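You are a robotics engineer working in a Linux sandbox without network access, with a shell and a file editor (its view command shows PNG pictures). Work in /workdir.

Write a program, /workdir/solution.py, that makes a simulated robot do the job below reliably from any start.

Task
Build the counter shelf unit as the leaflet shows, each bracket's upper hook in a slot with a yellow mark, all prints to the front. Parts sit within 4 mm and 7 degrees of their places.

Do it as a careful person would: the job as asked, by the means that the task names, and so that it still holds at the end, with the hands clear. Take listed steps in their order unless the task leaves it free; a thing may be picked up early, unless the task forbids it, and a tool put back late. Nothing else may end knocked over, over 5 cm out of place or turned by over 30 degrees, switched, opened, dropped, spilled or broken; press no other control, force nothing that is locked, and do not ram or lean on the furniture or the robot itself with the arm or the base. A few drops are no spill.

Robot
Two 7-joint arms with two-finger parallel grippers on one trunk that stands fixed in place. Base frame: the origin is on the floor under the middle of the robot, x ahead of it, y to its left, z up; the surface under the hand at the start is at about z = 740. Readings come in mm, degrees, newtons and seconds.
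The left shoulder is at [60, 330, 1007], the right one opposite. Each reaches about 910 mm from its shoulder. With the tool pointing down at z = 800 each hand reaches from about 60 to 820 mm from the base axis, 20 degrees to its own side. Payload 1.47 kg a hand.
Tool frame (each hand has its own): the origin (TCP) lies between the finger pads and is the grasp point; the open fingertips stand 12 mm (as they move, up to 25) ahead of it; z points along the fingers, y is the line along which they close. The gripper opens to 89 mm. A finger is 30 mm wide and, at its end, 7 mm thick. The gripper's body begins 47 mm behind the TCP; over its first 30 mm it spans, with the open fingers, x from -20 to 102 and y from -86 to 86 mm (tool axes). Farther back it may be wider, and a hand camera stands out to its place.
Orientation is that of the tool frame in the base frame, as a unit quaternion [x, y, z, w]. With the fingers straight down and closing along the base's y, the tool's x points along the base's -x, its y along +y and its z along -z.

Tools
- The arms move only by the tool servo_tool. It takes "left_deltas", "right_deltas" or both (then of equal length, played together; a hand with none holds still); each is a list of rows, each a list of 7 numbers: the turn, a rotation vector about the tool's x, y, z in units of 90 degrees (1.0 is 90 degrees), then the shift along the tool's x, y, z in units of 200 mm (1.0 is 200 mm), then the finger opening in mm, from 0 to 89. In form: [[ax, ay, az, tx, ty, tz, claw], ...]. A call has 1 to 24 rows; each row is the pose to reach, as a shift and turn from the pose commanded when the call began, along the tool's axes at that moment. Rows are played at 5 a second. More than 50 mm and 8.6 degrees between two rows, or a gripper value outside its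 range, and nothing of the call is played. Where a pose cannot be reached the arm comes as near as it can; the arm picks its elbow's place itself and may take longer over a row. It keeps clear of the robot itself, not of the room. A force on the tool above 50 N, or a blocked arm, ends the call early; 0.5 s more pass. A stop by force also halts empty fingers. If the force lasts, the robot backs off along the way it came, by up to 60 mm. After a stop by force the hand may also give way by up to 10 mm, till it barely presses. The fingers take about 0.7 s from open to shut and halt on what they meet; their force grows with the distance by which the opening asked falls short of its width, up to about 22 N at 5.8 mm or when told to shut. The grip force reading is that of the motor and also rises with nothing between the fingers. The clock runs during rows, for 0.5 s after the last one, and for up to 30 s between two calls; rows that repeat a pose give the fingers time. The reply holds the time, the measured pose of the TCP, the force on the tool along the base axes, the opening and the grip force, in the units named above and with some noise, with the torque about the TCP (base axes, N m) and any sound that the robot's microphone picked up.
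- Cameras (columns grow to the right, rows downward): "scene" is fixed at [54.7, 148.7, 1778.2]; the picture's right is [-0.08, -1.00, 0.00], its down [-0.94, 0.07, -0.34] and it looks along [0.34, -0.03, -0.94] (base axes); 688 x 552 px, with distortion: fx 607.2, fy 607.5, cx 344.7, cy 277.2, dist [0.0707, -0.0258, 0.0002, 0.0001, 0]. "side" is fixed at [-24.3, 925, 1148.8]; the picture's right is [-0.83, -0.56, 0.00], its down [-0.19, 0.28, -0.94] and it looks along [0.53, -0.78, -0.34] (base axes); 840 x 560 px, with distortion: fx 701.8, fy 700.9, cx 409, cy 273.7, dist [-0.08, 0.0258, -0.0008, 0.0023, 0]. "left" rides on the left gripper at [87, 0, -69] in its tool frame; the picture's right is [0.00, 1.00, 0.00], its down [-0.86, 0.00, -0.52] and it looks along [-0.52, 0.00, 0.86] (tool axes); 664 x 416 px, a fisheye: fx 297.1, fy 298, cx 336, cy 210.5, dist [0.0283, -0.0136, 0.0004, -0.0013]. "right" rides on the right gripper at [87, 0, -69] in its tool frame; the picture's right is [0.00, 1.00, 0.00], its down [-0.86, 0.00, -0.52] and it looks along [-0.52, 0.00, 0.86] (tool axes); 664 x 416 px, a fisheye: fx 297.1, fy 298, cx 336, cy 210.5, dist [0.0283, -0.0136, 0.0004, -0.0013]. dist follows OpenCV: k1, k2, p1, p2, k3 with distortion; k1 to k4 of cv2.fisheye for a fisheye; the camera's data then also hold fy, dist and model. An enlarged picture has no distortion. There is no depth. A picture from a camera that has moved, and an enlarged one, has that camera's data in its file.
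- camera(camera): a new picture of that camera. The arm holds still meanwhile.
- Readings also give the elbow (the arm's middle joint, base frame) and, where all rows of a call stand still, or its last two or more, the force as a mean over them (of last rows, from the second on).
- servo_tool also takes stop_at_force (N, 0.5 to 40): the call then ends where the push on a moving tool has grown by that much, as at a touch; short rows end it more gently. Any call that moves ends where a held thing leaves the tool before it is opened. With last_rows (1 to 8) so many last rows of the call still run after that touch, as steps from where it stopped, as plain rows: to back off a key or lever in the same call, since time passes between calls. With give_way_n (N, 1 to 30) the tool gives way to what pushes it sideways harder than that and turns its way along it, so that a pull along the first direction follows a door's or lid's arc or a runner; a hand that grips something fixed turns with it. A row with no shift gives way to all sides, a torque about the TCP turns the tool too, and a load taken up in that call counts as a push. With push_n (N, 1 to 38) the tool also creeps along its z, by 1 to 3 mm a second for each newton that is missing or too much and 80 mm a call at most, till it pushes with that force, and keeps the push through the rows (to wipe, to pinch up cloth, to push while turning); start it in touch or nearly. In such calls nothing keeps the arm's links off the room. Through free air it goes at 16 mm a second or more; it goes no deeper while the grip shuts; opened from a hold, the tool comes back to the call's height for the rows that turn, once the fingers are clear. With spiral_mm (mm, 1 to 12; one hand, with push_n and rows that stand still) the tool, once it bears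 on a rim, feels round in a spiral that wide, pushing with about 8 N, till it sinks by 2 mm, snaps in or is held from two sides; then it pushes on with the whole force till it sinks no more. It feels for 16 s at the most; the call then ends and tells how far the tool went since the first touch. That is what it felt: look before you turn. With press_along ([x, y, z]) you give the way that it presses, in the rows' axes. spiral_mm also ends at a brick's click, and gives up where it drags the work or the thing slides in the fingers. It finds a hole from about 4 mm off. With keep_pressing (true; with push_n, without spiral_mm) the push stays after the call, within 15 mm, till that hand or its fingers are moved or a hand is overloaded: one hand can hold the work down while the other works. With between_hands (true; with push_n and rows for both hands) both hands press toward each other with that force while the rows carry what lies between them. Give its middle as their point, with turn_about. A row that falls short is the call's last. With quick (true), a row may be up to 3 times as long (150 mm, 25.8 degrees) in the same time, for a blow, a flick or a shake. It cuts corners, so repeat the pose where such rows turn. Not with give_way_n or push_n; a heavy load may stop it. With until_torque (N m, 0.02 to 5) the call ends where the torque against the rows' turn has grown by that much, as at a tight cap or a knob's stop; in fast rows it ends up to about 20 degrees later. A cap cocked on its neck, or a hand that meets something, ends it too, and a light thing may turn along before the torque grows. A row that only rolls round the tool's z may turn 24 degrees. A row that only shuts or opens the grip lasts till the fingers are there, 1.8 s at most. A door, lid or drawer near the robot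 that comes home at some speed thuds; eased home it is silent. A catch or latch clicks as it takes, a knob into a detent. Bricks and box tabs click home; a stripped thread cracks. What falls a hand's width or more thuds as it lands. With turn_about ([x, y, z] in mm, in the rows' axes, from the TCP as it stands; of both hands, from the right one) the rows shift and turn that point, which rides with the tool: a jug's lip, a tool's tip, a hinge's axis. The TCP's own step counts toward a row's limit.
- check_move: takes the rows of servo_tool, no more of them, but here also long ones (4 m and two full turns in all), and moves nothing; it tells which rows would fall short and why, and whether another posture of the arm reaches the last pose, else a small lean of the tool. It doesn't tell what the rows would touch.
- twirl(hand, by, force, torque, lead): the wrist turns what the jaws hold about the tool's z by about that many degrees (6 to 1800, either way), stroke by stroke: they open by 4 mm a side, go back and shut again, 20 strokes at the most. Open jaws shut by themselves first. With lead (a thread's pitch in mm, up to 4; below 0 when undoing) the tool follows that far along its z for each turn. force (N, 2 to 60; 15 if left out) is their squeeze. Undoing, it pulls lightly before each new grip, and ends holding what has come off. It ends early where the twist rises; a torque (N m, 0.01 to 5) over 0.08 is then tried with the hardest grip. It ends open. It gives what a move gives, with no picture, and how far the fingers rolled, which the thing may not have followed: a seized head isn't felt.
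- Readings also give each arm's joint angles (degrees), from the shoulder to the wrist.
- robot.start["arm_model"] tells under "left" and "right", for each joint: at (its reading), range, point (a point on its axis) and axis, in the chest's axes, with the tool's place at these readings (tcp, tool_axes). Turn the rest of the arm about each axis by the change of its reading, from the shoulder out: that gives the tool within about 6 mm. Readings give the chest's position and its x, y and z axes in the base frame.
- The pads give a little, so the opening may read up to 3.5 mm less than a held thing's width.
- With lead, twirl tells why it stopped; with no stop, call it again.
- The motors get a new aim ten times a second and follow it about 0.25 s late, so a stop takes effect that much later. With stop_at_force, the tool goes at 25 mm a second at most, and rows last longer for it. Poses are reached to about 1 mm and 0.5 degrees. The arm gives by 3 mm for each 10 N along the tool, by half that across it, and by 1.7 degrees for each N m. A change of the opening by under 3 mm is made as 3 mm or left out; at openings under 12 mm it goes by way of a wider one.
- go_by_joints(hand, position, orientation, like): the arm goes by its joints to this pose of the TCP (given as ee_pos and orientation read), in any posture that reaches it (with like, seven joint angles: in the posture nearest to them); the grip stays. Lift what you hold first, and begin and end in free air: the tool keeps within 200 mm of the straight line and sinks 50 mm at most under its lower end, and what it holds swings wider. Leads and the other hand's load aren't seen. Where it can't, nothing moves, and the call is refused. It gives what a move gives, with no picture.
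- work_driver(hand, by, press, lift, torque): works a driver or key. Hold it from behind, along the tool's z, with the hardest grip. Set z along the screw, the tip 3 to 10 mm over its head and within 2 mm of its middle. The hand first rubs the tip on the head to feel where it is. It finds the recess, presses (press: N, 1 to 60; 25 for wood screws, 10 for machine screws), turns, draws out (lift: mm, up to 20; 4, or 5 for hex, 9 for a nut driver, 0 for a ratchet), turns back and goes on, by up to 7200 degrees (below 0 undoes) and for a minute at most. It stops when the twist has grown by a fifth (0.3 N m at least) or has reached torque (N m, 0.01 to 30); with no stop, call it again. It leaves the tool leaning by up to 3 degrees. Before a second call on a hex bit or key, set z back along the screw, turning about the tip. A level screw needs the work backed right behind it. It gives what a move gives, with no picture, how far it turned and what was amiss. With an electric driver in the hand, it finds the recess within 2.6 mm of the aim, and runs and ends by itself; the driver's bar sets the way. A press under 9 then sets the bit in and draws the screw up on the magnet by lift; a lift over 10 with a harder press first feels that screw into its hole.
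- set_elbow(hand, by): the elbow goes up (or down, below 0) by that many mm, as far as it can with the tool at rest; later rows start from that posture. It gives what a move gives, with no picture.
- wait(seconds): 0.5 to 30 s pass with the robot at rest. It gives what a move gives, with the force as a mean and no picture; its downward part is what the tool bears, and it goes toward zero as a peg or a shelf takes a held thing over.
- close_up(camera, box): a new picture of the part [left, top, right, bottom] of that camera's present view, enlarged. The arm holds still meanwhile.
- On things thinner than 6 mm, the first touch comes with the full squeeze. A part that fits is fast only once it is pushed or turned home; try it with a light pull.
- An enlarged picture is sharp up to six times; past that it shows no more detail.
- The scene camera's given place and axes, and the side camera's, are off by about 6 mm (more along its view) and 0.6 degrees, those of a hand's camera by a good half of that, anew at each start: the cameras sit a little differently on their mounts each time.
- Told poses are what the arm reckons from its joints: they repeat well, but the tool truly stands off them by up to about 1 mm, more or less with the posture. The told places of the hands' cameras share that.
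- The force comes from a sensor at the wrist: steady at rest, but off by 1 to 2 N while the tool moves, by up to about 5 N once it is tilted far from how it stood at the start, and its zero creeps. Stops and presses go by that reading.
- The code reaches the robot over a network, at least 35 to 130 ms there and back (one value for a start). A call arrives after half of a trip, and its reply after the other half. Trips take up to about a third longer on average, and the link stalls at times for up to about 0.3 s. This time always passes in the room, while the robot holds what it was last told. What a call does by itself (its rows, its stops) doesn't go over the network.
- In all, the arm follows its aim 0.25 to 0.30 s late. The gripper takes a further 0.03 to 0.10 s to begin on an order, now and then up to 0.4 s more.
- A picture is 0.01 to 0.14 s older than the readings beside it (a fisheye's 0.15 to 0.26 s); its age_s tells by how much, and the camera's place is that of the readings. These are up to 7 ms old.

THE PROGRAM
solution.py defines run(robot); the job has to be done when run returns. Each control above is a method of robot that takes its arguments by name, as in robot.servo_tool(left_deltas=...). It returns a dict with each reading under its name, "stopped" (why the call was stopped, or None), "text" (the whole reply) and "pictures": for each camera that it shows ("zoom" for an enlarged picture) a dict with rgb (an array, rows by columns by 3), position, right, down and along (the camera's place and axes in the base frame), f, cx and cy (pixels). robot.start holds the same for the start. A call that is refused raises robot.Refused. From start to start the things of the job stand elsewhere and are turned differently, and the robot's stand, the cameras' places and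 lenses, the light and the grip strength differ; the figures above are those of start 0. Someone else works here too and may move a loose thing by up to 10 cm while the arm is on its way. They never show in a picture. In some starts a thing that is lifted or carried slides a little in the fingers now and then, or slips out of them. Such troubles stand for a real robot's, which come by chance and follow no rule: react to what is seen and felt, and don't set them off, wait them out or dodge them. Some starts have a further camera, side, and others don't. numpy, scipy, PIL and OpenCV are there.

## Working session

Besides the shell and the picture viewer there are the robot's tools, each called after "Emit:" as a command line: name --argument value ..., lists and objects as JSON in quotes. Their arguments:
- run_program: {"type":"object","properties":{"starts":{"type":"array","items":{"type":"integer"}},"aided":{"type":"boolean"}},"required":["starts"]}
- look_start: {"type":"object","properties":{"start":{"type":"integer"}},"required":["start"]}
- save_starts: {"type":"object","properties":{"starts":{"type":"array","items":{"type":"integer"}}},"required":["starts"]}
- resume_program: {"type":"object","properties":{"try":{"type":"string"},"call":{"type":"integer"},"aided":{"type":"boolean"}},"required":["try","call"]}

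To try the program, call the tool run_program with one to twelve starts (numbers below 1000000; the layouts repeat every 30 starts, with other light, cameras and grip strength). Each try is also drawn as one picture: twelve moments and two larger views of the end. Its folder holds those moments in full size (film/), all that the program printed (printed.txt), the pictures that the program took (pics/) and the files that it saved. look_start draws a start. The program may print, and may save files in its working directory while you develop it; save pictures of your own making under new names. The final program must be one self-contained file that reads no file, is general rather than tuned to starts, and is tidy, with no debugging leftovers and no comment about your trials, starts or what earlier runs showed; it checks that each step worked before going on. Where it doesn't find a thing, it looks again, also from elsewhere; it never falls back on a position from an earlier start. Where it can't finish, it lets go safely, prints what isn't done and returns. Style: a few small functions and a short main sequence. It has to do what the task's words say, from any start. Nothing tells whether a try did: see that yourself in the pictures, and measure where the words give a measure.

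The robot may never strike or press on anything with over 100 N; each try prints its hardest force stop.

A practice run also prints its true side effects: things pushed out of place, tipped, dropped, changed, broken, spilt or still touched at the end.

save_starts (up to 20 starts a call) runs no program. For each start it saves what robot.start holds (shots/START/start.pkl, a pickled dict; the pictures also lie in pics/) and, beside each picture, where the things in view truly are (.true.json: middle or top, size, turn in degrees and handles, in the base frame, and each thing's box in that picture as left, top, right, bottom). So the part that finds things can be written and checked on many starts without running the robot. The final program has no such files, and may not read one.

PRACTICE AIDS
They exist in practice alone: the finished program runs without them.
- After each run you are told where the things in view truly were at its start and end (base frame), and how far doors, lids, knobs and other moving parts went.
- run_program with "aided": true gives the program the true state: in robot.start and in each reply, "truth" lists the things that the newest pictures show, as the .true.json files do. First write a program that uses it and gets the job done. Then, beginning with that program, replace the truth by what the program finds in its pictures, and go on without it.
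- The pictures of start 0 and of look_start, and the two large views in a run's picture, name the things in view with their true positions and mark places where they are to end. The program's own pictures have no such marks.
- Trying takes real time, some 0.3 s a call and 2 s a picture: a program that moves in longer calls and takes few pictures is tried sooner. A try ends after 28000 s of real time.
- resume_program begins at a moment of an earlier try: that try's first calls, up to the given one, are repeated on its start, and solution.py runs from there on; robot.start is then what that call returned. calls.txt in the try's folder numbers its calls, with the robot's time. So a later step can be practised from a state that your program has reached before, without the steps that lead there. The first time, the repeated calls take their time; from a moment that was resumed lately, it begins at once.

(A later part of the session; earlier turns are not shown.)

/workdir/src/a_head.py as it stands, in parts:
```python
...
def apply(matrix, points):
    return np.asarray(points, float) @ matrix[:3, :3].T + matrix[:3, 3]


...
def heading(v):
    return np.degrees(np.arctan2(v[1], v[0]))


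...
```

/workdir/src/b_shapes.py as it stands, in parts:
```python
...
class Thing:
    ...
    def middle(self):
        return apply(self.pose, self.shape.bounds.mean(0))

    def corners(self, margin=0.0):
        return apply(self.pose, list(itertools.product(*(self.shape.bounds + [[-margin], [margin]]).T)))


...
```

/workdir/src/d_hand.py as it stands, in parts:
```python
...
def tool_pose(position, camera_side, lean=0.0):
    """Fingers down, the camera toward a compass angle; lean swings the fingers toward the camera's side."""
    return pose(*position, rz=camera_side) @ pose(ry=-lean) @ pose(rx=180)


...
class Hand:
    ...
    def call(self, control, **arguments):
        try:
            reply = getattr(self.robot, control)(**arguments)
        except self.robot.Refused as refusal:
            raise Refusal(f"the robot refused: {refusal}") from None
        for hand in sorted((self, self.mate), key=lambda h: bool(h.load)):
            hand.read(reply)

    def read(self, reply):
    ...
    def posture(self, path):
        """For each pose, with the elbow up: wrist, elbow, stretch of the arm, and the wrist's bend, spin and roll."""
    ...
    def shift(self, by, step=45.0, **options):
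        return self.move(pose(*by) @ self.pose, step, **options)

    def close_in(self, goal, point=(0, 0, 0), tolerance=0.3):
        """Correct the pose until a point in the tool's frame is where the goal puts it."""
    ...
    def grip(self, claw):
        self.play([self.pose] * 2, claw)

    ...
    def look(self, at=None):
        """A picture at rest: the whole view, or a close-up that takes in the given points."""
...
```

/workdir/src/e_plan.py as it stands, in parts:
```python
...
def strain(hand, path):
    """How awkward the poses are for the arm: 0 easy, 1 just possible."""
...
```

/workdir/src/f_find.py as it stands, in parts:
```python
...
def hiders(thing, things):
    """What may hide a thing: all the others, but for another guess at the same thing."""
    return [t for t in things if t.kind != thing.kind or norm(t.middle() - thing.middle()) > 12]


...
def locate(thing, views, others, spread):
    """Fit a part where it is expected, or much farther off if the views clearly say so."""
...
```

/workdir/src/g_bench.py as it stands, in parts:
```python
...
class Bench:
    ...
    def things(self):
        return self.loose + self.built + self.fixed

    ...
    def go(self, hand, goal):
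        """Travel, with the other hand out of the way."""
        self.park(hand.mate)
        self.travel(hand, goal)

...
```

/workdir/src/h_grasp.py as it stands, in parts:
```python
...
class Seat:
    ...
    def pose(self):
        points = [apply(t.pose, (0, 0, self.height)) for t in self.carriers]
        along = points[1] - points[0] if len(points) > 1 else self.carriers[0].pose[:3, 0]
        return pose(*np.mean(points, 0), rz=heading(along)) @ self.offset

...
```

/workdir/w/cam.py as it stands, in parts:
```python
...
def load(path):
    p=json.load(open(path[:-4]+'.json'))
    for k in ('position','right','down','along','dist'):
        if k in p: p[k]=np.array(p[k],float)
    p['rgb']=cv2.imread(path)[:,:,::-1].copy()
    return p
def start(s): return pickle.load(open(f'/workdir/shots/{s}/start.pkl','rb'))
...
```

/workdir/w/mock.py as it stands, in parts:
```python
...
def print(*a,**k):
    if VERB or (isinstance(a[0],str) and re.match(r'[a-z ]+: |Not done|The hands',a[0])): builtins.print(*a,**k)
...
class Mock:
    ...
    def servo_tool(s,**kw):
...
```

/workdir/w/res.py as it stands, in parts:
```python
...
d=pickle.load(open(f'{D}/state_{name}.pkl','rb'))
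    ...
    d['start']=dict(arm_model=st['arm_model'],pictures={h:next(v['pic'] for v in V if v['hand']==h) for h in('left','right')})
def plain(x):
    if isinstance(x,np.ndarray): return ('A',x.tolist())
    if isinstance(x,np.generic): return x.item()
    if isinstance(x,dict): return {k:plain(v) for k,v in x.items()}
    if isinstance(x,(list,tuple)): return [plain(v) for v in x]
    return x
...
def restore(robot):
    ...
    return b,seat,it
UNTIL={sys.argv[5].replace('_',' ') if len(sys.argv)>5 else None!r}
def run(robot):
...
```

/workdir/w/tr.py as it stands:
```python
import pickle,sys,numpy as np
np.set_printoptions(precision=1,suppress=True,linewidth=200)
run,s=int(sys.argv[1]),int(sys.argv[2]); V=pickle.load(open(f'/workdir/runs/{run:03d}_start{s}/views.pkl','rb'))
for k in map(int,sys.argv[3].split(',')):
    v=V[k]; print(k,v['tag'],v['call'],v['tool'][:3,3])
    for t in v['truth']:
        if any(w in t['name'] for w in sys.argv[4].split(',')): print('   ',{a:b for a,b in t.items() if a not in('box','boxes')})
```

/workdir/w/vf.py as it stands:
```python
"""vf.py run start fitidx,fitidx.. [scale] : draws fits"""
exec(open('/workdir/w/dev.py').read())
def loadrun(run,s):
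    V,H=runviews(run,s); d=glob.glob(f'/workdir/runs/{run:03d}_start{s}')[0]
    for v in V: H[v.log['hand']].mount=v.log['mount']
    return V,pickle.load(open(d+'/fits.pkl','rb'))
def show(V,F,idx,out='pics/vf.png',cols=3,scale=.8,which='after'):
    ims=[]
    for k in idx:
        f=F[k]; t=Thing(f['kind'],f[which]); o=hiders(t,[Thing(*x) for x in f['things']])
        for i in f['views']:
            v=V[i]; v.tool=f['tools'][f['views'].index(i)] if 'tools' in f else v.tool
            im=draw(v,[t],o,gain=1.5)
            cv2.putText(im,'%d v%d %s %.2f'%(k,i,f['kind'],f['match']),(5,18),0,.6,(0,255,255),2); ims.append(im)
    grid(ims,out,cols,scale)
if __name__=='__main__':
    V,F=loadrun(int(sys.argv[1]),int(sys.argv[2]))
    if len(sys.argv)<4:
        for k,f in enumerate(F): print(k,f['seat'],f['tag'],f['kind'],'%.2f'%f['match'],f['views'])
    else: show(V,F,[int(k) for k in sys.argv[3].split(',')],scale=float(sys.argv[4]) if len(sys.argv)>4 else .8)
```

View /workdir/pics/a.png

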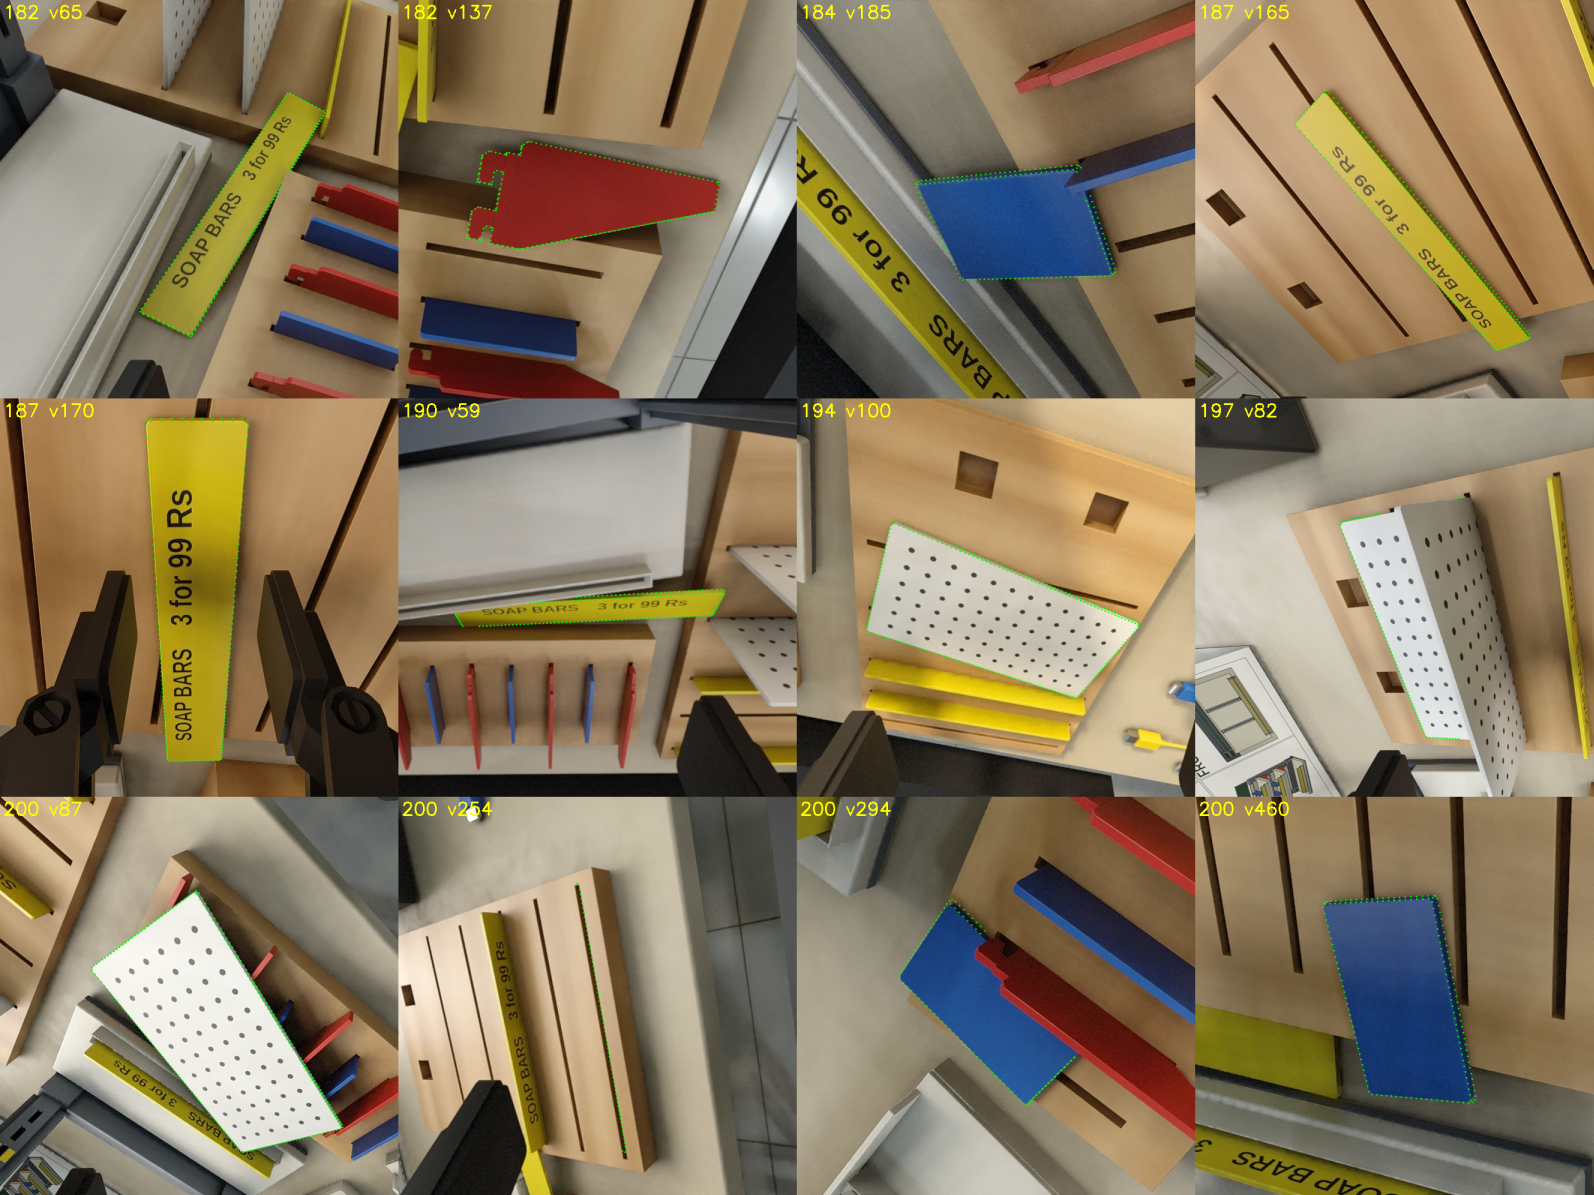

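```bash
cd /workdir; sed -n 263,270p runs/034_start187/log.txt | cut -c1-200;  sed -n 282,288p runs/034_start187/log.txt | cut -c1-200; echo; grep -h -A6 "^ plan.*\(42\|52\) 0.0$" runs/03[134]_*/log.txt | grep "plan\|gripped\|stop\|: the" | cut -c1-150 | head -60
```

```text
 plan left 4.9 [ 37.5  -22.52  15.   -90.    -0.    -0.  ] 42 0.0
  fit  fence 0.71 [ 0.9  -0.07  0.15 -0.42 -0.01  0.26] v [168, 169]
  fit  fence 0.80 [ 0.71  0.04  0.3   0.07 -0.    0.28] v [170]
   [906] stop: stopped in row 6 (left hand): the force on the tool changed by as much as was as
  gripped 0.0 [ 0.2 -0.1  2.8] [-0.23 -0.    2.8  -0.    0.02  0.  ]
lower fence: the fence is not between the fingers
   gone fence 0.3294530050407201 2.5070592235082763
   stray fence 0.56 0.74 [371. -67. 761.] [372. -67. 760.]
 plan left 4.9 [ 37.5  -22.52  15.   -90.    -0.    -0.  ] 42 0.0
  fit  fence 0.71 [ 1.75 -0.38  0.33 -1.51 -0.07  0.43] v [184, 185]
  fit  fence 0.84 [ 0.02 -0.27  0.5   0.72 -0.06  0.18] v [186]
   [975] stop: stopped in row 5 (left hand): the force on the tool changed by as much as was as
  gripped 0.0 [ 0.9 -0.8  1.8] [-0.23  0.    3.41 -0.   -0.21 -0.  ]
lower fence: the fence is not between the fingers
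   gone fence 0.3733015156438779 5.261430672457049

 plan left 4.9 [ 37.5  -22.52  15.   -90.    -0.    -0.  ] 42 0.0
   [906] stop: stopped in row 6 (left hand): the force on the tool changed by as much as was as
  gripped 0.0 [ 0.2 -0.1  2.8] [-0.23 -0.    2.8  -0.    0.02  0.  ]
lower fence: the fence is not between the fingers
 plan left 4.9 [ 37.5  -22.52  15.   -90.    -0.    -0.  ] 42 0.0
   [975] stop: stopped in row 5 (left hand): the force on the tool changed by as much as was as
  gripped 0.0 [ 0.9 -0.8  1.8] [-0.23  0.    3.41 -0.   -0.21 -0.  ]
lower fence: the fence is not between the fingers
 plan left 4.9 [ 37.5  -22.52  15.   -90.    -0.    -0.  ] 42 0.0
   [1044] stop: stopped in row 5 (left hand): the force on the tool changed by as much as was as
  gripped 0.0 [ 1.  -0.7  2. ] [-0.63 -0.    2.51 -0.   -0.18 -0.  ]
lower fence: the fence is not between the fingers
 plan left 4.9 [ 37.5  -22.52  15.   -90.    -0.    -0.  ] 42 0.0
   [1113] stop: stopped in row 5 (left hand): the force on the tool changed by as much as was as
  gripped 0.0 [ 0.9 -0.8  2.3] [-0.2   0.    2.98 -0.   -0.07 -0.  ]
lower fence: the fence is not between the fingers
 plan left 4.9 [ 37.5  -22.52  15.   -90.    -0.    -0.  ] 42 0.0
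   [1184] stop: stopped in row 5 (left hand): the force on the tool changed by as much as was as
   [1186] stop: stopped in row 2 (left hand): the force on the tool passed its limit at 50 N (th
  gripped 0.0 [ 0.8 -1.2  0.5] [ 0.13 -0.    3.21 -0.    0.09 -0.  ]
lower fence: the fence is not between the fingers
 plan left 4.9 [ 37.5  -22.52  15.   -90.    -0.    -0.  ] 42 0.0
   [1252] stop: stopped in row 5 (left hand): the force on the tool changed by as much as was as
  gripped 0.0 [ 0.9 -1.2  2.2] [-0.3   0.    2.96 -0.   -0.3  -0.  ]
lower fence: the fence is not between the fingers
 plan left 4.9 [ 37.5  -22.52  15.   -90.    -0.    -0.  ] 42 0.0
   [1322] stop: stopped in row 6 (left hand): the force on the tool changed by as much as was as
  gripped 0.0 [ 0.7 -1.1  1.3] [-0.31  0.    3.13  0.   -0.2   0.  ]
lower fence: the fence is not between the fingers
 plan right 6.4 [82.5  16.52 15.   90.   -0.    0.  ] 42 0.0
   [1843] stop: stopped in row 3 (right hand): the force on the tool changed by as much as was a
lower fence: the fingers did not get round the fence
 plan left 26.8 [82.5  16.52 15.   90.   -0.    0.  ] 42 0.0
   [1866] stop: stopped in row 3 (left hand): the force on the tool changed by as much as was as
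lower fence: the fingers did not get round the fence
 plan right 10.5 [82.5  22.52 15.   90.   -0.    0.  ] 42 0.0
   [1890] stop: stopped in row 3 (right hand): the force on the tool changed by as much as was a
lower fence: the fingers did not get round the fence
 plan left 11.0 [82.5  22.52 15.   90.   -0.    0.  ] 42 0.0
   [1914] stop: stopped in row 3 (left hand): the force on the tool changed by as much as was as
lower fence: the fingers did not get round the fence
 plan right 13.9 [82.5  22.52 15.   90.   -0.    0.  ] 42 0.0
   [1938] stop: stopped in row 3 (right hand): the force on the tool changed by as much as was a
lower fence: the fingers did not get round the fence
 plan left 33.3 [82.5  16.52 15.   90.   -0.    0.  ] 42 0.0
   [1958] stop: stopped in row 3 (left hand): the force on the tool changed by as much as was as
lower fence: the fingers did not get round the fence
 plan right 17.4 [82.5  22.52 15.   90.   -0.    0.  ] 42 0.0
   [1982] stop: stopped in row 3 (right hand): the force on the tool changed by as much as was a
lower fence: the fingers did not get round the fence
 plan right 5.0 [21.   15.37 20.   90.   -0.    0.  ] 52 0.0
   [2672] stop: stopped in row 3 (right hand): the force on the tool changed by as much as was a
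upper left divider: the fingers did not get round the divider
 plan left 6.9 [21.   15.37 20.   90.   -0.    0.  ] 52 0.0
   [2698] stop: stopped in row 5 (left hand): the force on the tool changed by as much as was as
upper left divider: the fingers did not get round the divider
 plan right 9.8 [21.   21.37 20.   90.   -0.    0.  ] 52 0.0
   [2719] stop: stopped in row 5 (right hand): the force on the tool changed by as much as was a
  gripped 39.1 [-1.1  0.1  0.1] [ 0.25  0.    2.89 -0.   -0.02 -0.  ]
   [2722] stop: stopped in row 8 (right hand): the held thing left the tool; the commanded pose 
```

```bash
cd /workdir
python3 - <<'E'
s=open('/workdir/w/res.py').read()
s=s.replace("def plain(x):","""if len(sys.argv)>6:
    f=pickle.load(open(D+'/fits.pkl','rb'))[int(sys.argv[6])]; V=pickle.load(open(D+'/views.pkl','rb')); n=len(d['built'])+1
    d['loose']=[(k,p,False,np.zeros(8)) for k,p in f['things'][:-n]]+[(f['kind'],f['after'],True,np.zeros(8))]
    v=V[f['views'][-1]]; d['call']=v['call']-1; d['hands']=[(m,89.0) for m,c in d['hands']]
def plain(x):""")
s=s.replace("if len(sys.argv)>5 else None!r","if len(sys.argv)>5 and sys.argv[5]!='-' else None!r")
open('/workdir/w/res.py','w').write(s)
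E
python3 w/vf.py 34 187 | grep "lower fence" | head -5; python3 w/vf.py 34 194 | grep "upper panel" | head -7;  python3 w/vf.py 34 197 | grep "panel" | head -4; python3 w/vf.py 34 190 | grep "bottom fence" | head -7; python3 w/vf.py 34 182 | grep "bottom fence" | head -7; sed -n 868,884p runs/034_start187/calls.txt
```

```text
116 lower fence  fence 0.78 [150, 151]
117 lower fence  fence 0.79 [152, 153]
118 lower fence  fence 0.79 [154]
119 lower fence seated fence 0.45 [162, 157, 163, 158, 164]
120 lower fence  fence 0.64 [165, 166, 167]
54 upper panel  panel 0.72 [87, 88]
55 upper panel  panel 0.65 [89]
56 upper panel seated panel 0.40 [92, 97, 93, 98, 91]
57 upper panel  panel 0.65 [100, 101, 102]
58 upper panel  panel 0.72 [113, 114, 115]
59 upper panel  panel 0.65 [126, 127, 128]
60 upper panel  panel 0.65 [139, 140, 141]
37 lower panel  panel 0.76 [69, 70]
38 lower panel  panel 0.80 [71]
39 lower panel seated panel 0.42 [79, 80, 74, 75, 78]
40 lower panel  panel 0.64 [82, 83, 84]
26 bottom fence  fence 0.79 [44, 45]
27 bottom fence  fence 0.78 [46, 47]
28 bottom fence  fence 0.84 [48]
29 bottom fence seated fence 0.46 [52, 57, 51, 58, 49]
30 bottom fence  fence 0.72 [59, 60, 61]
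31 bottom fence  fence 0.74 [62, 63]
32 bottom fence  fence 0.76 [64, 65]
20 bottom fence  fence 0.80 [50, 51]
21 bottom fence  fence 0.77 [52, 53]
22 bottom fence  fence 0.86 [54]
23 bottom fence seated fence 0.48 [63, 62, 58, 64, 60]
24 bottom fence  fence 0.70 [65, 66, 67]
25 bottom fence  fence 0.76 [68, 69]
26 bottom fence  fence 0.79 [70, 71]
868 1464.5 s camera
869 1467.1 s servo_tool
870 1468.2 s wait
871 1468.2 s camera
872 1470.8 s servo_tool
873 1471.9 s wait
874 1472.0 s camera
875 1474.6 s servo_tool
876 1475.6 s wait
877 1475.7 s camera
878 1508.8 s servo_tool
879 1509.9 s wait
880 1509.9 s close_up
881 1514.2 s servo_tool
882 1515.3 s wait
883 1515.3 s close_up
884 1519.3 s servo_tool
```

```bash
cd /workdir; cat > w/x11.py <<'E'

def truth_of(word,near):
    return min(((norm(np.subtract(t['centre'],near)),t['centre'],t['yaw'],t.get('tilt')) for t in _TRUTH[0] if word in t['name']),default=None)
def rows(hand,lst,**o):
    r=hand.robot.servo_tool(**{hand.name+'_deltas':lst},**o); hand.read(r); return r
def run(robot):
    bench,seat,rest=restore(robot); part=bench.loose[-1]; hand=bench.hands[0]; others=hiders(part,bench.things())
    def see(tag):
        v=hand.look(part.corners(20)); f=locate(part,[v],others,(3,0.3,3,.2,2,.2)); d=f.middle()-part.middle(); part.pose=f.pose
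        print(tag,'match %.2f'%f.match,'moved',d,'mid',f.middle(),truth_of('fence',f.middle()))
    def over(up,x=0,turn=0):
        m=apply(part.pose,(x,0,15)); return tool_pose((m[0],m[1],m[2]+1.5+up),heading(part.pose[:3,0])+turn)
    turn=min((0,180),key=lambda t:strain(hand,over(100,0,t))[0]+abs(hand.posture(over(100,0,t))[4][0])/200)
    hand.claw=0; bench.go(hand,over(90,0,turn)); see('start')
    for force,by in((3,15),(8,-15)):
        hand.close_in(over(33,0,turn)); hand.shift((0,0,-14),2,stop_at_force=3); print(' touch',hand.pose[:3,3],hand.force,'tip',hand.pose[2,3]-part.middle()[2]-1.5)
        r=rows(hand,[[0,0,0,0,0,0,0]]*3+[[0,0,0,0,by*k/5/200,0,0] for k in range(1,6)]+[[0,0,0,0,by/200,0,0]],push_n=force); print(' dragged',hand.pose[:3,3],hand.force,r['text'][:200])
        hand.shift((0,0,60)); see('drag %g'%force)
    for force in(0,3,8):
        hand.grip(42); hand.close_in(over(29,0,turn)); hand.shift((0,0,-16),2,stop_at_force=3); print(' touch',hand.pose[:3,3],hand.force,'tip',hand.pose[2,3]-part.middle()[2]+1.5)
        if force: rows(hand,[[0,0,0,0,0,0,42]]*4,push_n=force); print(' pressed',hand.pose[:3,3],hand.force)
        rows(hand,[[0,0,0,0,0,0,0]]*2); print(' shut',hand.opening,hand.pose[:3,3],hand.force); hand.claw=0
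        hand.shift((0,0,20),4); hand.call('wait',seconds=2); print(' lifted',hand.opening,hand.force); hand.look(part.corners(20)); print(truth_of('fence',part.middle()))
        hand.shift((0,0,-19),3,stop_at_force=3); hand.grip(42); hand.shift((0,0,60)); see('pinch %g'%force)
E
python3 w/res.py 34 187 lower_fence x11 - 120
```

```text
resume 034_start187 call 885
```

Emit:
resume_program --try "034_start187" --call 885 --aided true

```text
start 187: the program ran to its end; ended at 1615 s after 81 calls; force stops 0; side effects: none; picture: runs/035_start187/film.png
truly, at the start (base frame, mm): shelf base middle [540.0, 141.0, 761.0], turned 6.0 degrees; slotted upright middle [622.0, -74.0, 856.0], turned -156.0 degrees; back panel middle [403.0, -94.0, 794.0], turned -90.0 degrees; slotted upright middle [659.0, -176.0, 856.0], turned -119.0 degrees; back panel middle [458.0, -94.0, 794.0], turned -90.0 degrees; shelf bracket middle [305.0, 275.0, 765.0], turned -94.0 degrees; shelf divider middle [320.0, 305.0, 764.0], turned -4.0 degrees; shelf bracket middle [301.0, 213.0, 765.0], turned -94.0 degrees; shelf divider middle [316.0, 243.0, 764.0], turned -4.0 degrees; metal shelf middle [301.0, 457.0, 757.0], turned 99.0 degrees; price fence middle [308.0, -94.0, 761.0], turned -90.0 degrees; shelf bracket middle [297.0, 151.0, 765.0], turned -94.0 degrees; shelf divider middle [312.0, 182.0, 764.0], turned -4.0 degrees; shelf bracket middle [293.0, 89.0, 765.0], turned -94.0 degrees; shelf divider middle [308.0, 120.0, 764.0], turned -4.0 degrees; metal shelf middle [451.0, 455.0, 757.0], turned -93.0 degrees
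truly, at the end (base frame, mm): shelf base middle [540.0, 141.0, 761.0], turned 6.0 degrees; slotted upright middle [640.0, 199.0, 864.0], turned 6.0 degrees; back panel middle [536.0, 189.0, 831.0], turned -174.0 degrees; slotted upright middle [431.0, 177.0, 864.0], turned 6.0 degrees; back panel middle [536.0, 187.0, 928.0], turned -174.0 degrees; shelf bracket middle [305.0, 274.0, 765.0], turned -94.0 degrees; shelf divider middle [320.0, 305.0, 764.0], turned -4.0 degrees; shelf bracket middle [301.0, 213.0, 765.0], turned -94.0 degrees; shelf divider middle [316.0, 243.0, 764.0], turned -4.0 degrees; metal shelf middle [542.0, 131.0, 862.0], turned 6.0 degrees; price fence middle [547.0, 84.0, 778.0], turned 6.0 degrees; shelf bracket middle [644.0, 149.0, 836.0], turned 6.0 degrees; shelf divider middle [312.0, 181.0, 764.0], turned -4.0 degrees; shelf bracket middle [435.0, 128.0, 836.0], turned 6.0 degrees; shelf divider middle [308.0, 119.0, 764.0], turned -4.0 degrees; metal shelf middle [451.0, 455.0, 757.0], turned -93.0 degrees
```

```bash
cd /workdir; cat runs/035_start187/log.txt | cut -c1-330
```

```text
start match 0.82 moved [ 0.4  -1.23 -0.02] mid [393.96 -64.2  760.67] (np.float64(213.7429701136091), [547.0, 84.0, 778.0], 6.0, 0)
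   [897] stop: stopped in row 7 (left hand): the force on the tool changed by as much as was as
 touch [394.3 -63.4 785.8] [ 0.3 -0.8  0.5] tip 23.630997749861876
 dragged [380.  -65.5 785.8] [ 1.4 -0.2  3.7] time: 1538.5
left_ee_pos: [380.0, -65.5, 785.8]
left_orientation: [0.754, -0.657, 0.003, -0.002]
left_force: [1.4, -0.2, 3.7]
left_ft_torque: [0.18, 0.03, -0.01]
left_opening: 0.0
left_finger_force: 2
drag 3 match 0.84 moved [-13.96  -2.41  -0.23] mid [380.   -66.62 760.44] (np.float64(225.5707403973414), [547.0, 84.0, 778.0], 6.0, 0)
   [909] stop: stopped in row 8 (left hand): the force on the tool changed by as much as was as
 touch [379.8 -66.4 785.8] [ 0.1 -0.6  0.4] tip 23.85998072202119
 dragged [394.6 -65.9 785.5] [-2.1 -1.1  8.6] time: 1550.9
left_ee_pos: [394.6, -65.9, 785.5]
left_orientation: [0.754, -0.657, 0.004, -0.001]
left_force: [-2.1, -1.1, 8.6]
left_ft_torque: [0.13, 0.08, 0.02]
left_opening: 0.0
left_finger_force: 2
drag 8 match 0.84 moved [14.87  1.26 -0.23] mid [394.88 -65.36 760.21] (np.float64(213.93214468938132), [547.0, 84.0, 778.0], 6.0, 0)
   [917] stop: stopped in row 7 (left hand): the force on the tool changed by as much as was as
 touch [394.8 -65.7 782.4] [ 0.5 -0.5  0.5] tip 23.687341035765712
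 shut 29.9 [394.7 -65.7 783.5] [-0.3 -1.6  2. ]
 lifted 29.9 [ 0.2 -0.5 -0.3]
(np.float64(213.93214468938132), [547.0, 84.0, 778.0], 6.0, 0)
   [923] stop: stopped in row 7 (left hand): the force on the tool changed by as much as was as
pinch 0 match 0.80 moved [-0.03  0.76  0.04] mid [394.84 -64.6  760.25] (np.float64(213.42189909928962), [547.0, 84.0, 778.0], 6.0, 0)
   [935] stop: stopped in row 7 (left hand): the force on the tool changed by as much as was as
 touch [394.7 -65.3 782.2] [ 0.2 -0.3  0.7] tip 23.44895411846062
 pressed [394.8 -65.3 782.2] [0.  0.3 2.8]
 shut 29.9 [394.7 -66.1 783.4] [-1.1 -0.9  4.4]
 lifted 29.9 [ 0.5 -0.4 -0.1]
(np.float64(213.42189909928962), [547.0, 84.0, 778.0], 6.0, 0)
   [942] stop: stopped in row 7 (left hand): the force on the tool changed by as much as was as
pinch 3 match 0.80 moved [0.18 0.51 0.04] mid [395.03 -64.09 760.29] (np.float64(212.93592965921133), [547.0, 84.0, 778.0], 6.0, 0)
   [955] stop: stopped in row 7 (left hand): the force on the tool changed by as much as was as
 touch [394.7 -65.1 782.6] [ 0.4 -0.3  0.6] tip 23.80986154964137
 pressed [395.1 -65.2 782.4] [-0.5  1.   7.5]
 shut 29.9 [394.8 -66.3 783.4] [-2.3  1.  10.8]
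 lifted 29.9 [ 0.4 -0.5 -0.3]
(np.float64(212.93592965921133), [547.0, 84.0, 778.0], 6.0, 0)
   [962] stop: stopped in row 7 (left hand): the force on the tool changed by as much as was as
pinch 8 match 0.82 moved [0.19 0.6  0.05] mid [395.22 -63.5  760.34] (np.float64(212.3801700636548), [547.0, 84.0, 778.0], 6.0, 0)
calls 966 sim 1614.8 real 85 cpu 1
```

```bash
cd /workdir; sed -n 767,790p runs/034_start200/log.txt | cut -c1-140; sed -n 778p runs/034_start200/log.txt | cut -c1-700; echo; sed -n 197,250p runs/034_start190/log.txt | grep -v "stray\|felt" | cut -c1-140;
```

```text
  DROP fence ('carry', 5) [400.  88. 926.]
lower fence: the fence was made to fall
   stray fence 0.64 0.49 [ 369. -147.  765.] [ 384. -145.  771.]
   stray fence 0.60 0.76 [399.  42. 752.] [397.  44. 749.]
   stray fence 0.59 0.60 [ 369. -131.  755.] [ 382. -135.  765.]
   stray fence 0.57 0.76 [400.  45. 746.] [397.  44. 749.]
   stray fence 0.56 0.50 [ 370. -161.  770.] [ 356. -157.  766.]
   stray fence 0.52 0.76 [400.  38. 759.] [397.  44. 749.]
   stray fence 0.52 0.46 [ 371. -155.  772.] [ 364. -150.  785.]
   stray fence 0.52 0.76 [401.  41. 759.] [397.  44. 749.]
  fit seated fence 0.51 [  1.11  -1.79 -10.5    1.56  -0.21   0.05] v [252, 247, 251, 253, 249]
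[('sma', 0.6, 317, 133, 751), ('hol', 0.54, 577, 392, 749), ('she', 0.53, 311, 403, 757), ('div', 0.5, 308, 240, 764), ('bra', 0.54, 300, 20
  inspect fence [(0.72, 0.0), (0.72, 0.0), (0.72, 0.0), (0.72, 0.0)]
  fit  fence 0.73 [0.02 0.   0.   0.   0.   0.  ] v [254, 255, 256]
  inspect fence [(0.72, 0.0), (0.72, -0.07), (0.72, -0.06), (0.72, 0.0)]
  fit  fence 0.72 [-0.  0.  0.  0.  0. -0.] v [257, 258, 259]
 plan right 6.4 [82.5  16.52 15.   90.   -0.    0.  ] 42 0.0
  fit  fence 0.73 [-0.71 -0.05 -0.16 -1.09  0.11 -0.55] v [260, 261]
  fit  fence 0.79 [ 0.15 -0.27 -0.43  0.74 -0.24  0.13] v [262]
   [1843] stop: stopped in row 3 (right hand): the force on the tool changed by as much as was a
lower fence: the fingers did not get round the fence
 plan left 26.8 [82.5  16.52 15.   90.   -0.    0.  ] 42 0.0
  fit  fence 0.74 [ 0.41 -0.51  0.46  0.17 -0.07  0.03] v [263, 264]
  fit  fence 0.81 [ 0.1  -0.25 -0.27  0.6  -0.16  0.07] v [265]
[('sma', 0.6, 317, 133, 751), ('hol', 0.54, 577, 392, 749), ('she', 0.53, 311, 403, 757), ('div', 0.5, 308, 240, 764), ('bra', 0.54, 300, 208, 764), ('hea', 0.61, 604, 478, 778), ('pla', 0.64, 424, -145, 749), ('fen', 0.68, 288, -157, 741), ('div', 0.49, 322, 53, 764), ('div', 0.5, 311, 173, 763), ('div', 0.47, 318, 116, 763), ('bra', 0.49, 301, 144, 765), ('fen', 0.76, 397, 44, 749), ('bas', 0.57, 477, 122, 761), ('upr', 0.56, 517, 232, 863), ('upr', 0.55, 534, 21, 863), ('fen', 0.56, 422, 118, 777), ('pan', 0.87, 527, 126, 832), ('pan', 0.52, 527, 126, 928), ('bra', 0.5, 469, 227, 837), ('bra', 0.5, 485, 18, 835), ('she', 0.53, 467, 122, 861), ('lea', 0.48, 778, 107, 872)] {}

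  fit  shelf 0.65 [-0.68  0.1   0.09 -0.06 -0.03  0.01] v [124, 125]
  fit  shelf 0.64 [-0.05  0.   -0.04  0.01 -0.03  0.01] v [126]
  gripped 80.0 [-0.7 -0.2  0.1] [-0.2   0.    0.48  0.   -0.09  0.  ]
  DROP shelf ('carry', 3) [ 443.  344. 1003.]
lower shelf: the shelf was made to fall
  fit seated shelf 0.23 [ 0.09 -1.72  3.52  1.85 -0.49 -0.39] v [130, 135, 136, 127, 132]
[('pla', 0.59, 415, -197, 748), ('sma', 0.61, 349, 62, 752), ('hol', 0.58, 564, 349, 749), ('she', 0.45, 293, 335, 756), ('fen', 0.53, 365, 
  inspect shelf [(0.57, 0.0), (0.39, 0.0)]
  fit  shelf 0.57 [ 0. -0. -0. -0.  0.  0.] v [137, 138, 139]
 plan left 33.2 [   0.     -8.     31.    127.28 -127.28   -0.  ] 89 0.0
  fit  shelf 0.61 [-0.1  -0.64 -0.4  -0.22 -0.08  0.06] v [140, 141]
  fit  shelf 0.63 [ 0.11 -0.01 -0.05  0.03 -0.02  0.08] v [142]
  gripped 80.0 [ 0.2 -0.7  0.7] [-0.24 -0.    0.22  0.   -0.23  0.  ]
  fit  upright 0.67 [-0.59 -0.75 -0.04  0.34 -0.26 -0.03] v [143, 144]
  fit  upright 0.67 [-0.49  0.52 -0.03 -0.1  -0.1  -0.04] v [145, 146]
  fit ref upright 0.36 [ 0.46  1.13 -0.   -0.    0.    0.  ] v [147]
  fit ref upright 0.71 [ 0.07 -0.53 -0.42  0.01 -0.01  0.  ] v [147]
  fit held shelf 0.52 [ 0.    0.69 -1.04 -0.04  0.   -0.  ] v [147]
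   at [-0.28  0.3  14.74]
  fit ref upright 0.00 [ 0. -0.  0. -0. -0.  0.] v [148]
  fit ref upright 0.68 [ 0.19 -0.66 -0.41  0.01 -0.01  0.  ] v [148]
  fit held shelf 0.53 [ 0.    0.61 -0.65  0.11  0.   -0.  ] v [148]
   [819] stop: stopped in row 4 (left hand): the force on the tool changed by as much as was as
  fit ref upright 0.00 [ 0. -0.  0. -0. -0.  0.] v [149]
  fit ref upright 0.66 [ 0.13 -0.77 -0.36  0.01 -0.01  0.  ] v [149]
  fit held shelf 0.53 [-0.01  1.32 -1.13  0.58  0.14 -0.25] v [149]
  fit seated shelf 0.53 [-0.4  -0.26 -0.2   1.03 -0.01 -0.57] v [150, 151]
== lower fence call 832 t 1469.1 cpu 327
 plan right 27.6 [ 85.52   0.    44.63 166.3    0.   -68.88] 23 5.9166556643697925
  fit  fence 0.79 [ 1.15  0.65 -0.3  -0.41 -0.02  0.01] v [152, 153]
  fit  fence 0.81 [-0.04  0.25  0.09  0.15  0.06  0.03] v [154]
  gripped 9.1 [-1.6  0.5  2.9] [ 0.36 -0.   -2.41  0.    0.04  0.  ]
  inspect fence [(0.64, 0.0), (0.64, 0.0), (0.64, 0.0), (0.64, 0.0)]
  fit shown fence 0.64 [ -2.09   0.08 -20.57   0.13 -11.12  -0.01] v [155, 156]
  fit  shelf 0.59 [ 1.93  1.25 -1.35  0.44  0.06 -0.09] v [157, 158]
  fit ref shelf 0.54 [-2.25  0.43  0.14  0.    0.    0.  ] v [159]
  fit held fence 0.69 [ 9.24 -0.   -0.46  0.01 -0.3  -0.  ] v [159]
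   at [-0.04  0.36 16.28]
  fit ref shelf 0.47 [-2.3   0.63 -0.53 -0.01 -0.    0.  ] v [160]
  fit held fence 0.71 [ 0.29 -0.    0.17  0.   -0.11  0.  ] v [160]
   [887] stop: stopped in row 5 (right hand): the force on the tool changed by as much as was a
  fit ref shelf 0.55 [-2.69  0.69 -0.46 -0.01 -0.01  0.01] v [161]
  fit held fence 0.61 [ 0.28 -0.   -0.01  0.   -0.08  0.  ] v [161]
  unwind left [-146.1, 12.6, 114.7, 87.0, -12.5, 92.8, 7.0] [ 15.  -7. -52.  87.  -6.  92.   2.]
```

```bash
cd /workdir; sed -n 257,345p runs/034_start190/log.txt | grep -v "felt" | cut -c1-170; cat runs/034_start190/printed.txt | tail -5 | cut -c1-300
```

```text
  DROP divider ('carry', 4) [420. 130. 989.]
lower left divider: the divider was made to fall
   stray divider 0.82 0.70 [364. 136. 766.] [362. 137. 764.]
   stray divider 0.78 0.70 [361. 137. 762.] [363. 137. 765.]
   stray divider 0.77 0.70 [361. 138. 770.] [363. 137. 765.]
   stray divider 0.77 0.70 [363. 136. 762.] [363. 137. 764.]
  fit seated divider 0.27 [ 0.78 -1.66 -4.65  2.51 -0.28  0.49] v [175, 170, 174, 169, 176]
[('pla', 0.59, 415, -197, 748), ('sma', 0.61, 349, 62, 752), ('hol', 0.58, 564, 349, 749), ('she', 0.45, 293, 335, 756), ('fen', 0.53, 365, -193, 761), ('div', 0.49, 350,
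 plan right 30.2 [ -0.    -0.    46.49   0.   180.     0.  ] 16 0.0
   short right [ -1. -26.   0.   0.  -0.  -0.] [175.3, -66.7, -91.9, 104.0, -67.9, 82.3, -82.7]
   short right [ -2. -25.  -0.   0.  -0.   1.] [175.5, -66.7, -92.0, 103.7, -67.8, 82.3, -82.3]
  fit  divider 0.67 [-0.18 -1.31  0.07  1.47  0.01 -0.13] v [177, 178]
  fit  divider 0.72 [ 0.03  0.09  0.02 -0.07  0.01 -0.02] v [179]
  gripped 2.9 [-0.4 -0.1  2.9] [ 0.08 -0.    0.87  0.    0.04  0.  ]
   short right [ 26.   6. -40.  -0.  -0.   2.] [175.1, -54.0, -93.6, 81.1, -53.9, 91.8, -110.1]
   short right [ 15.   3. -26.  -0.  -0.   1.] [175.1, -56.8, -93.2, 80.8, -56.7, 91.8, -110.8]
   short right [ -0. -44.  -1.  -0.   0.   0.] [175.3, -57.7, -92.2, 80.6, -57.8, 92.6, -110.3]
   short right [ -0. -44.  -1.  -0.   0.   0.] [175.3, -57.7, -92.2, 80.6, -57.8, 92.6, -110.3]
  fit  shelf 0.65 [-0.62  0.35 -0.11 -0.94 -0.03  0.43] v [180, 181]
  fit ref shelf 0.50 [ 0.83 -1.09 -1.23  0.    0.   -0.01] v [182]
  fit held divider 0.74 [ 0.45 -0.    0.87 -0.    0.14 -0.  ] v [182]
   at [ 0.32  0.37 14.84]
  fit ref shelf 0.53 [ 0.01 -1.5  -0.08  0.    0.   -0.02] v [183]
  fit held divider 0.60 [ 0.46 -0.    0.06 -0.    0.04 -0.  ] v [183]
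   [1026] stop: stopped in row 4 (right hand): the force on the tool changed by as much as was a
  fit ref shelf 0.53 [ 0.27 -1.53 -0.25  0.    0.   -0.01] v [184]
  fit held divider 0.69 [ 0.39  0.   -0.39 -0.    0.06  0.  ] v [184]
   short right [ -0. -53. -41.  -0.   0.   0.] [175.5, -57.2, -93.0, 77.2, -57.3, 94.2, -114.2]
   short right [ -2. -53. -40.  -1.  -0.   0.] [175.2, -57.3, -92.8, 77.5, -57.4, 93.6, -114.3]
  fit seated divider 0.71 [ 0.56  0.38  0.43 -2.95 -1.21  0.04] v [185, 186]
== lower right divider call 1043 t 1799.3 cpu 376
 plan right 30.4 [ -0.    -0.    46.49   0.   180.     0.  ] 16 0.0
   short right [-143.   40.  -85.   -0.   -0.   -7.] [175.3, -60.9, -93.8, 80.7, -60.7, 90.9, -112.1]
   short right [-143.   38.  -92.   -0.   -0.   -6.] [175.3, -60.4, -93.5, 80.1, -60.3, 91.5, -112.0]
   short right [ -1. -13.   0.  -0.  -0.   0.] [175.0, -55.9, -93.3, 89.5, -56.0, 86.9, -104.0]
   short right [ -1. -12.  -0.  -0.  -0.   0.] [175.2, -55.9, -93.5, 89.2, -56.0, 86.9, -104.1]
  fit  divider 0.74 [-1.33 -2.57  0.56  0.56 -0.   -0.17] v [187, 188]
  fit  divider 0.53 [-0.02  0.35 -0.   -1.32 -0.   -0.26] v [189]
   [1069] stop: stopped in row 4 (right hand): the force on the tool changed by as much as was a
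lower right divider: the fingers did not get round the divider
 plan left 30.5 [ -0.    -0.    46.49   0.   180.     0.  ] 16 0.0
  fit  divider 0.43 [-0.16 -0.74  1.17 -0.33  0.07  0.51] v [190, 191]
  fit  divider 0.63 [ 0.05 -0.15  0.02 -0.24  0.02  0.06] v [192]
   [1095] stop: stopped in row 2 (left hand): the force on the tool changed by as much as was as
lower right divider: the fingers did not get round the divider
 plan right 32.0 [   6.6   -0.    49.5   -0.  -165.    -0. ] 16 0.0
  fit  divider 0.59 [ 0.34 -2.66 -0.26  0.56 -0.02 -0.25] v [193, 194]
   [1111] stop: stopped in row 1 (right hand): the force on the tool passed its limit at 50 N (t
   [1114] stop: stopped in row 1 (right hand): the force on the tool passed its limit at 63 N (t
   [1117] stop: stopped in row 1 (right hand): the force on the tool passed its limit at 58 N (t
lower right divider: the arm cannot get there
 plan left 32.0 [ -4.43   0.    48.7  179.32  -0.    15.69] 16 0.0
  fit  divider 0.43 [-1.16  1.33  0.49 -0.26  0.01  0.16] v [195, 196]
  fit  divider 0.47 [ 0.04  0.01 -0.03 -0.05  0.   -0.01] v [197]
  gripped 2.9 [ 0.7 -1.5  0.3] [ 0.3   0.    0.26  0.   -0.03  0.  ]
  fit  shelf 0.21 [ 2.9  -1.01 -2.54  1.39  0.16  0.17] v [198, 199]
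lower right divider: the shelf is not where it was
   gone divider 0.26257812088822186 5.003473477867885
   gone bracket 0.36257476112942266 3.5479085497042133
   stray divider 0.63 0.42 [325.  36. 783.] [331.  32. 785.]
   stray divider 0.62 0.53 [329.  33. 783.] [321.  31. 779.]
   stray divider 0.61 0.53 [322.  32. 785.] [321.  31. 778.]
   stray divider 0.60 0.53 [327.  33. 782.] [321.  31. 779.]
   stray divider 0.60 0.56 [328.  32. 793.] [322.  22. 767.]
   stray divider 0.59 0.62 [324.  33. 780.] [321.  25. 763.]
   stray divider 0.58 0.43 [325.  34. 777.] [325.  40. 764.]
   stray divider 0.58 0.47 [325.  34. 778.] [332.  34. 767.]
  fit seated divider 0.19 [ 1.51 -0.31  3.81  0.08  0.78 -0.78] v [203, 202, 205, 200, 201]
   stray bracket 0.34 0.34 [312.  16. 782.] [306.  14. 763.]
   stray bracket 0.34 0.31 [317.  14. 763.] [314.   1. 754.]
   stray bracket 0.34 0.36 [327.  16. 788.] [321.  17. 764.]
   stray bracket 0.34 0.36 [332.  14. 769.] [334.  13. 761.]
   stray bracket 0.33 0.34 [331.  17. 774.] [323.  17. 764.]
   stray bracket 0.33 0.34 [308.  14. 766.] [307.  17. 763.]
   stray bracket 0.33 0.40 [311.  16. 789.] [305.   1. 784.]
   stray bracket 0.33 0.36 [314.  15. 784.] [322.  12. 768.]
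[('pla', 0.59, 415, -197, 748), ('sma', 0.61, 349, 62, 752), ('hol', 0.58, 564, 349, 749), ('she', 0.45, 293, 335, 756), ('fen', 0.53, 365, -193, 761), ('bra', 0.51, 338,
  inspect divider [(0.51, 0.0)]
  fit  divider 0.51 [-0.    0.    0.    0.01 -0.   -0.  ] v [206, 207, 208]
  fit  shelf 0.21 [ 2.84 -0.71 -2.69  1.53  0.23  0.01] v [209, 210]
lower right divider: the shelf is not where it was
   gone small rack 0.3749168748747748 5.240582963235097
   gone bracket 0.34255147360516736 3.776020612120879
   gone header 0.48391841281577314 7.866121282345937
   gone bracket 0.30186688557541086 2.0910016069961874
   stray bracket 0.34 0.39 [307.  16. 779.] [304.  13. 763.]
   stray bracket 0.34 0.30 [313.  12. 778.] [315.  13. 769.]
   stray bracket 0.33 0.32 [313.  13. 771.] [318.  17. 765.]
```

```bash
cd /workdir; python3 w/tr.py 34 190 186,193,195,198 "base,metal shelf" | cut -c1-150; sed -n 1105,1120p runs/034_start190/calls.txt | tr '\n' ' '; echo; grep -h "short" runs/03[134]_*/log.txt | sed 's/[][,]/ /g' | awk '{d=sqrt($3*$3+$4*$4+$5*$5); a=sqrt($6*$6+$7*$7+$8*$8); lim=""; if ($9>174||$9<-174) lim=lim" j1"; if ($11>174||$11<-174) lim=lim" j3"; if ($13>174||$13<-174) lim=lim" j5"; if ($15>174||$15<-174) lim=lim" j7"; big=(d>10||a>5)?"big":"small"; c[big lim]++} END{for(k in c) print k,c[k]}'; python3 -c "
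import pickle; m=pickle.load(open('shots/0/start.pkl','rb'))['arm_model']['right']; print(m['range']); print(m['axis'][0], m['at'])"; grep -c "short.*175\.[0-9], " runs/03[34]_*/log.txt
```

```text
186 lower left divider 1041 [495.   82.4 985.3]
    {'name': 'shelf base', 'centre': [503.0, 58.0, 761.0], 'size': [250.0, 130.0, 43.0], 'yaw': -82.0, 'tilt': 0, 'foot_top_z': [740.0, 783.0]}
    {'name': 'metal shelf', 'centre': [295.0, 334.0, 757.0], 'size': [223.0, 92.0, 34.0], 'yaw': -91.0, 'tilt': 0, 'foot_top_z': [740.0, 774.0]}
    {'name': 'metal shelf', 'centre': [493.0, 56.0, 862.0], 'size': [223.0, 92.0, 34.0], 'yaw': -82.0, 'tilt': 2, 'foot_top_z': [843.0, 880.0]}
193 lower right divider 1106 [372.7 -58.1 861.1]
    {'name': 'shelf base', 'centre': [509.0, 59.0, 761.0], 'size': [250.0, 130.0, 43.0], 'yaw': -80.0, 'tilt': 0, 'foot_top_z': [740.0, 783.0]}
    {'name': 'metal shelf', 'centre': [295.0, 334.0, 757.0], 'size': [223.0, 92.0, 34.0], 'yaw': -91.0, 'tilt': 0, 'foot_top_z': [740.0, 774.0]}
    {'name': 'metal shelf', 'centre': [411.0, 14.0, 793.0], 'size': [223.0, 92.0, 34.0], 'yaw': -81.0, 'tilt': 166, 'foot_top_z': [756.0, 829.0]}
195 lower right divider 1125 [332.6  26.  862.7]
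    {'name': 'shelf base', 'centre': [509.0, 59.0, 761.0], 'size': [250.0, 130.0, 43.0], 'yaw': -80.0, 'tilt': 0, 'foot_top_z': [740.0, 783.0]}
    {'name': 'metal shelf', 'centre': [295.0, 334.0, 757.0], 'size': [223.0, 92.0, 34.0], 'yaw': -91.0, 'tilt': 0, 'foot_top_z': [740.0, 774.0]}
    {'name': 'metal shelf', 'centre': [409.0, 13.0, 788.0], 'size': [223.0, 92.0, 34.0], 'yaw': -82.0, 'tilt': 159, 'foot_top_z': [744.0, 832.0]}
198 lower right divider 1146 [424.6  56.2 988.5]
    {'name': 'shelf base', 'centre': [509.0, 59.0, 761.0], 'size': [250.0, 130.0, 43.0], 'yaw': -80.0, 'tilt': 0, 'foot_top_z': [740.0, 783.0]}
    {'name': 'metal shelf', 'centre': [295.0, 334.0, 757.0], 'size': [223.0, 92.0, 34.0], 'yaw': -91.0, 'tilt': 0, 'foot_top_z': [740.0, 774.0]}
    {'name': 'metal shelf', 'centre': [404.0, 17.0, 780.0], 'size': [223.0, 92.0, 34.0], 'yaw': -81.0, 'tilt': 148, 'foot_top_z': [736.0, 825.0]}
1105 1891.6 s wait 1106 1891.7 s close_up 1107 1893.0 s servo_tool 1108 1894.1 s wait 1109 1894.2 s close_up 1110 1895.5 s servo_tool 1111 1896.6 s servo_tool 1112 1897.6 s servo_tool 1113 1898.9 s servo_tool 1114 1899.8 s servo_tool 1115 1900.6 s servo_tool 1116 1902.5 s servo_tool 1117 1903.4 s servo_tool 1118 1904.3 s servo_tool 1119 1905.1 s servo_tool 1120 1910.7 s servo_tool 
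big j3 j7 2
small 39
big j1 26
big 29
big j7 5
[[-175.0, 175.0], [-116.0, 118.0], [-175.0, 175.0], [-3.0, 181.0], [-175.0, 175.0], [-95.0, 178.0], [-175.0, 175.0]]
[0.0, 0.0, 1.0] [84.89, -24.28, -50.12, 115.85, -18.7, 80.71, -139.49]
runs/033_start150/log.txt:0
runs/033_start156/log.txt:0
runs/033_start163/log.txt:0
runs/033_start168/log.txt:0
runs/033_start172/log.txt:0
runs/033_start173/log.txt:0
runs/033_start175/log.txt:0
runs/033_start176/log.txt:0
runs/033_start177/log.txt:0
runs/033_start178/log.txt:0
runs/033_start179/log.txt:0
runs/034_start150/log.txt:4
runs/034_start175/log.txt:0
runs/034_start178/log.txt:0
runs/034_start181/log.txt:2
runs/034_start182/log.txt:0
runs/034_start184/log.txt:0
runs/034_start187/log.txt:0
runs/034_start190/log.txt:12
runs/034_start194/log.txt:0
runs/034_start197/log.txt:2
runs/034_start200/log.txt:6
```

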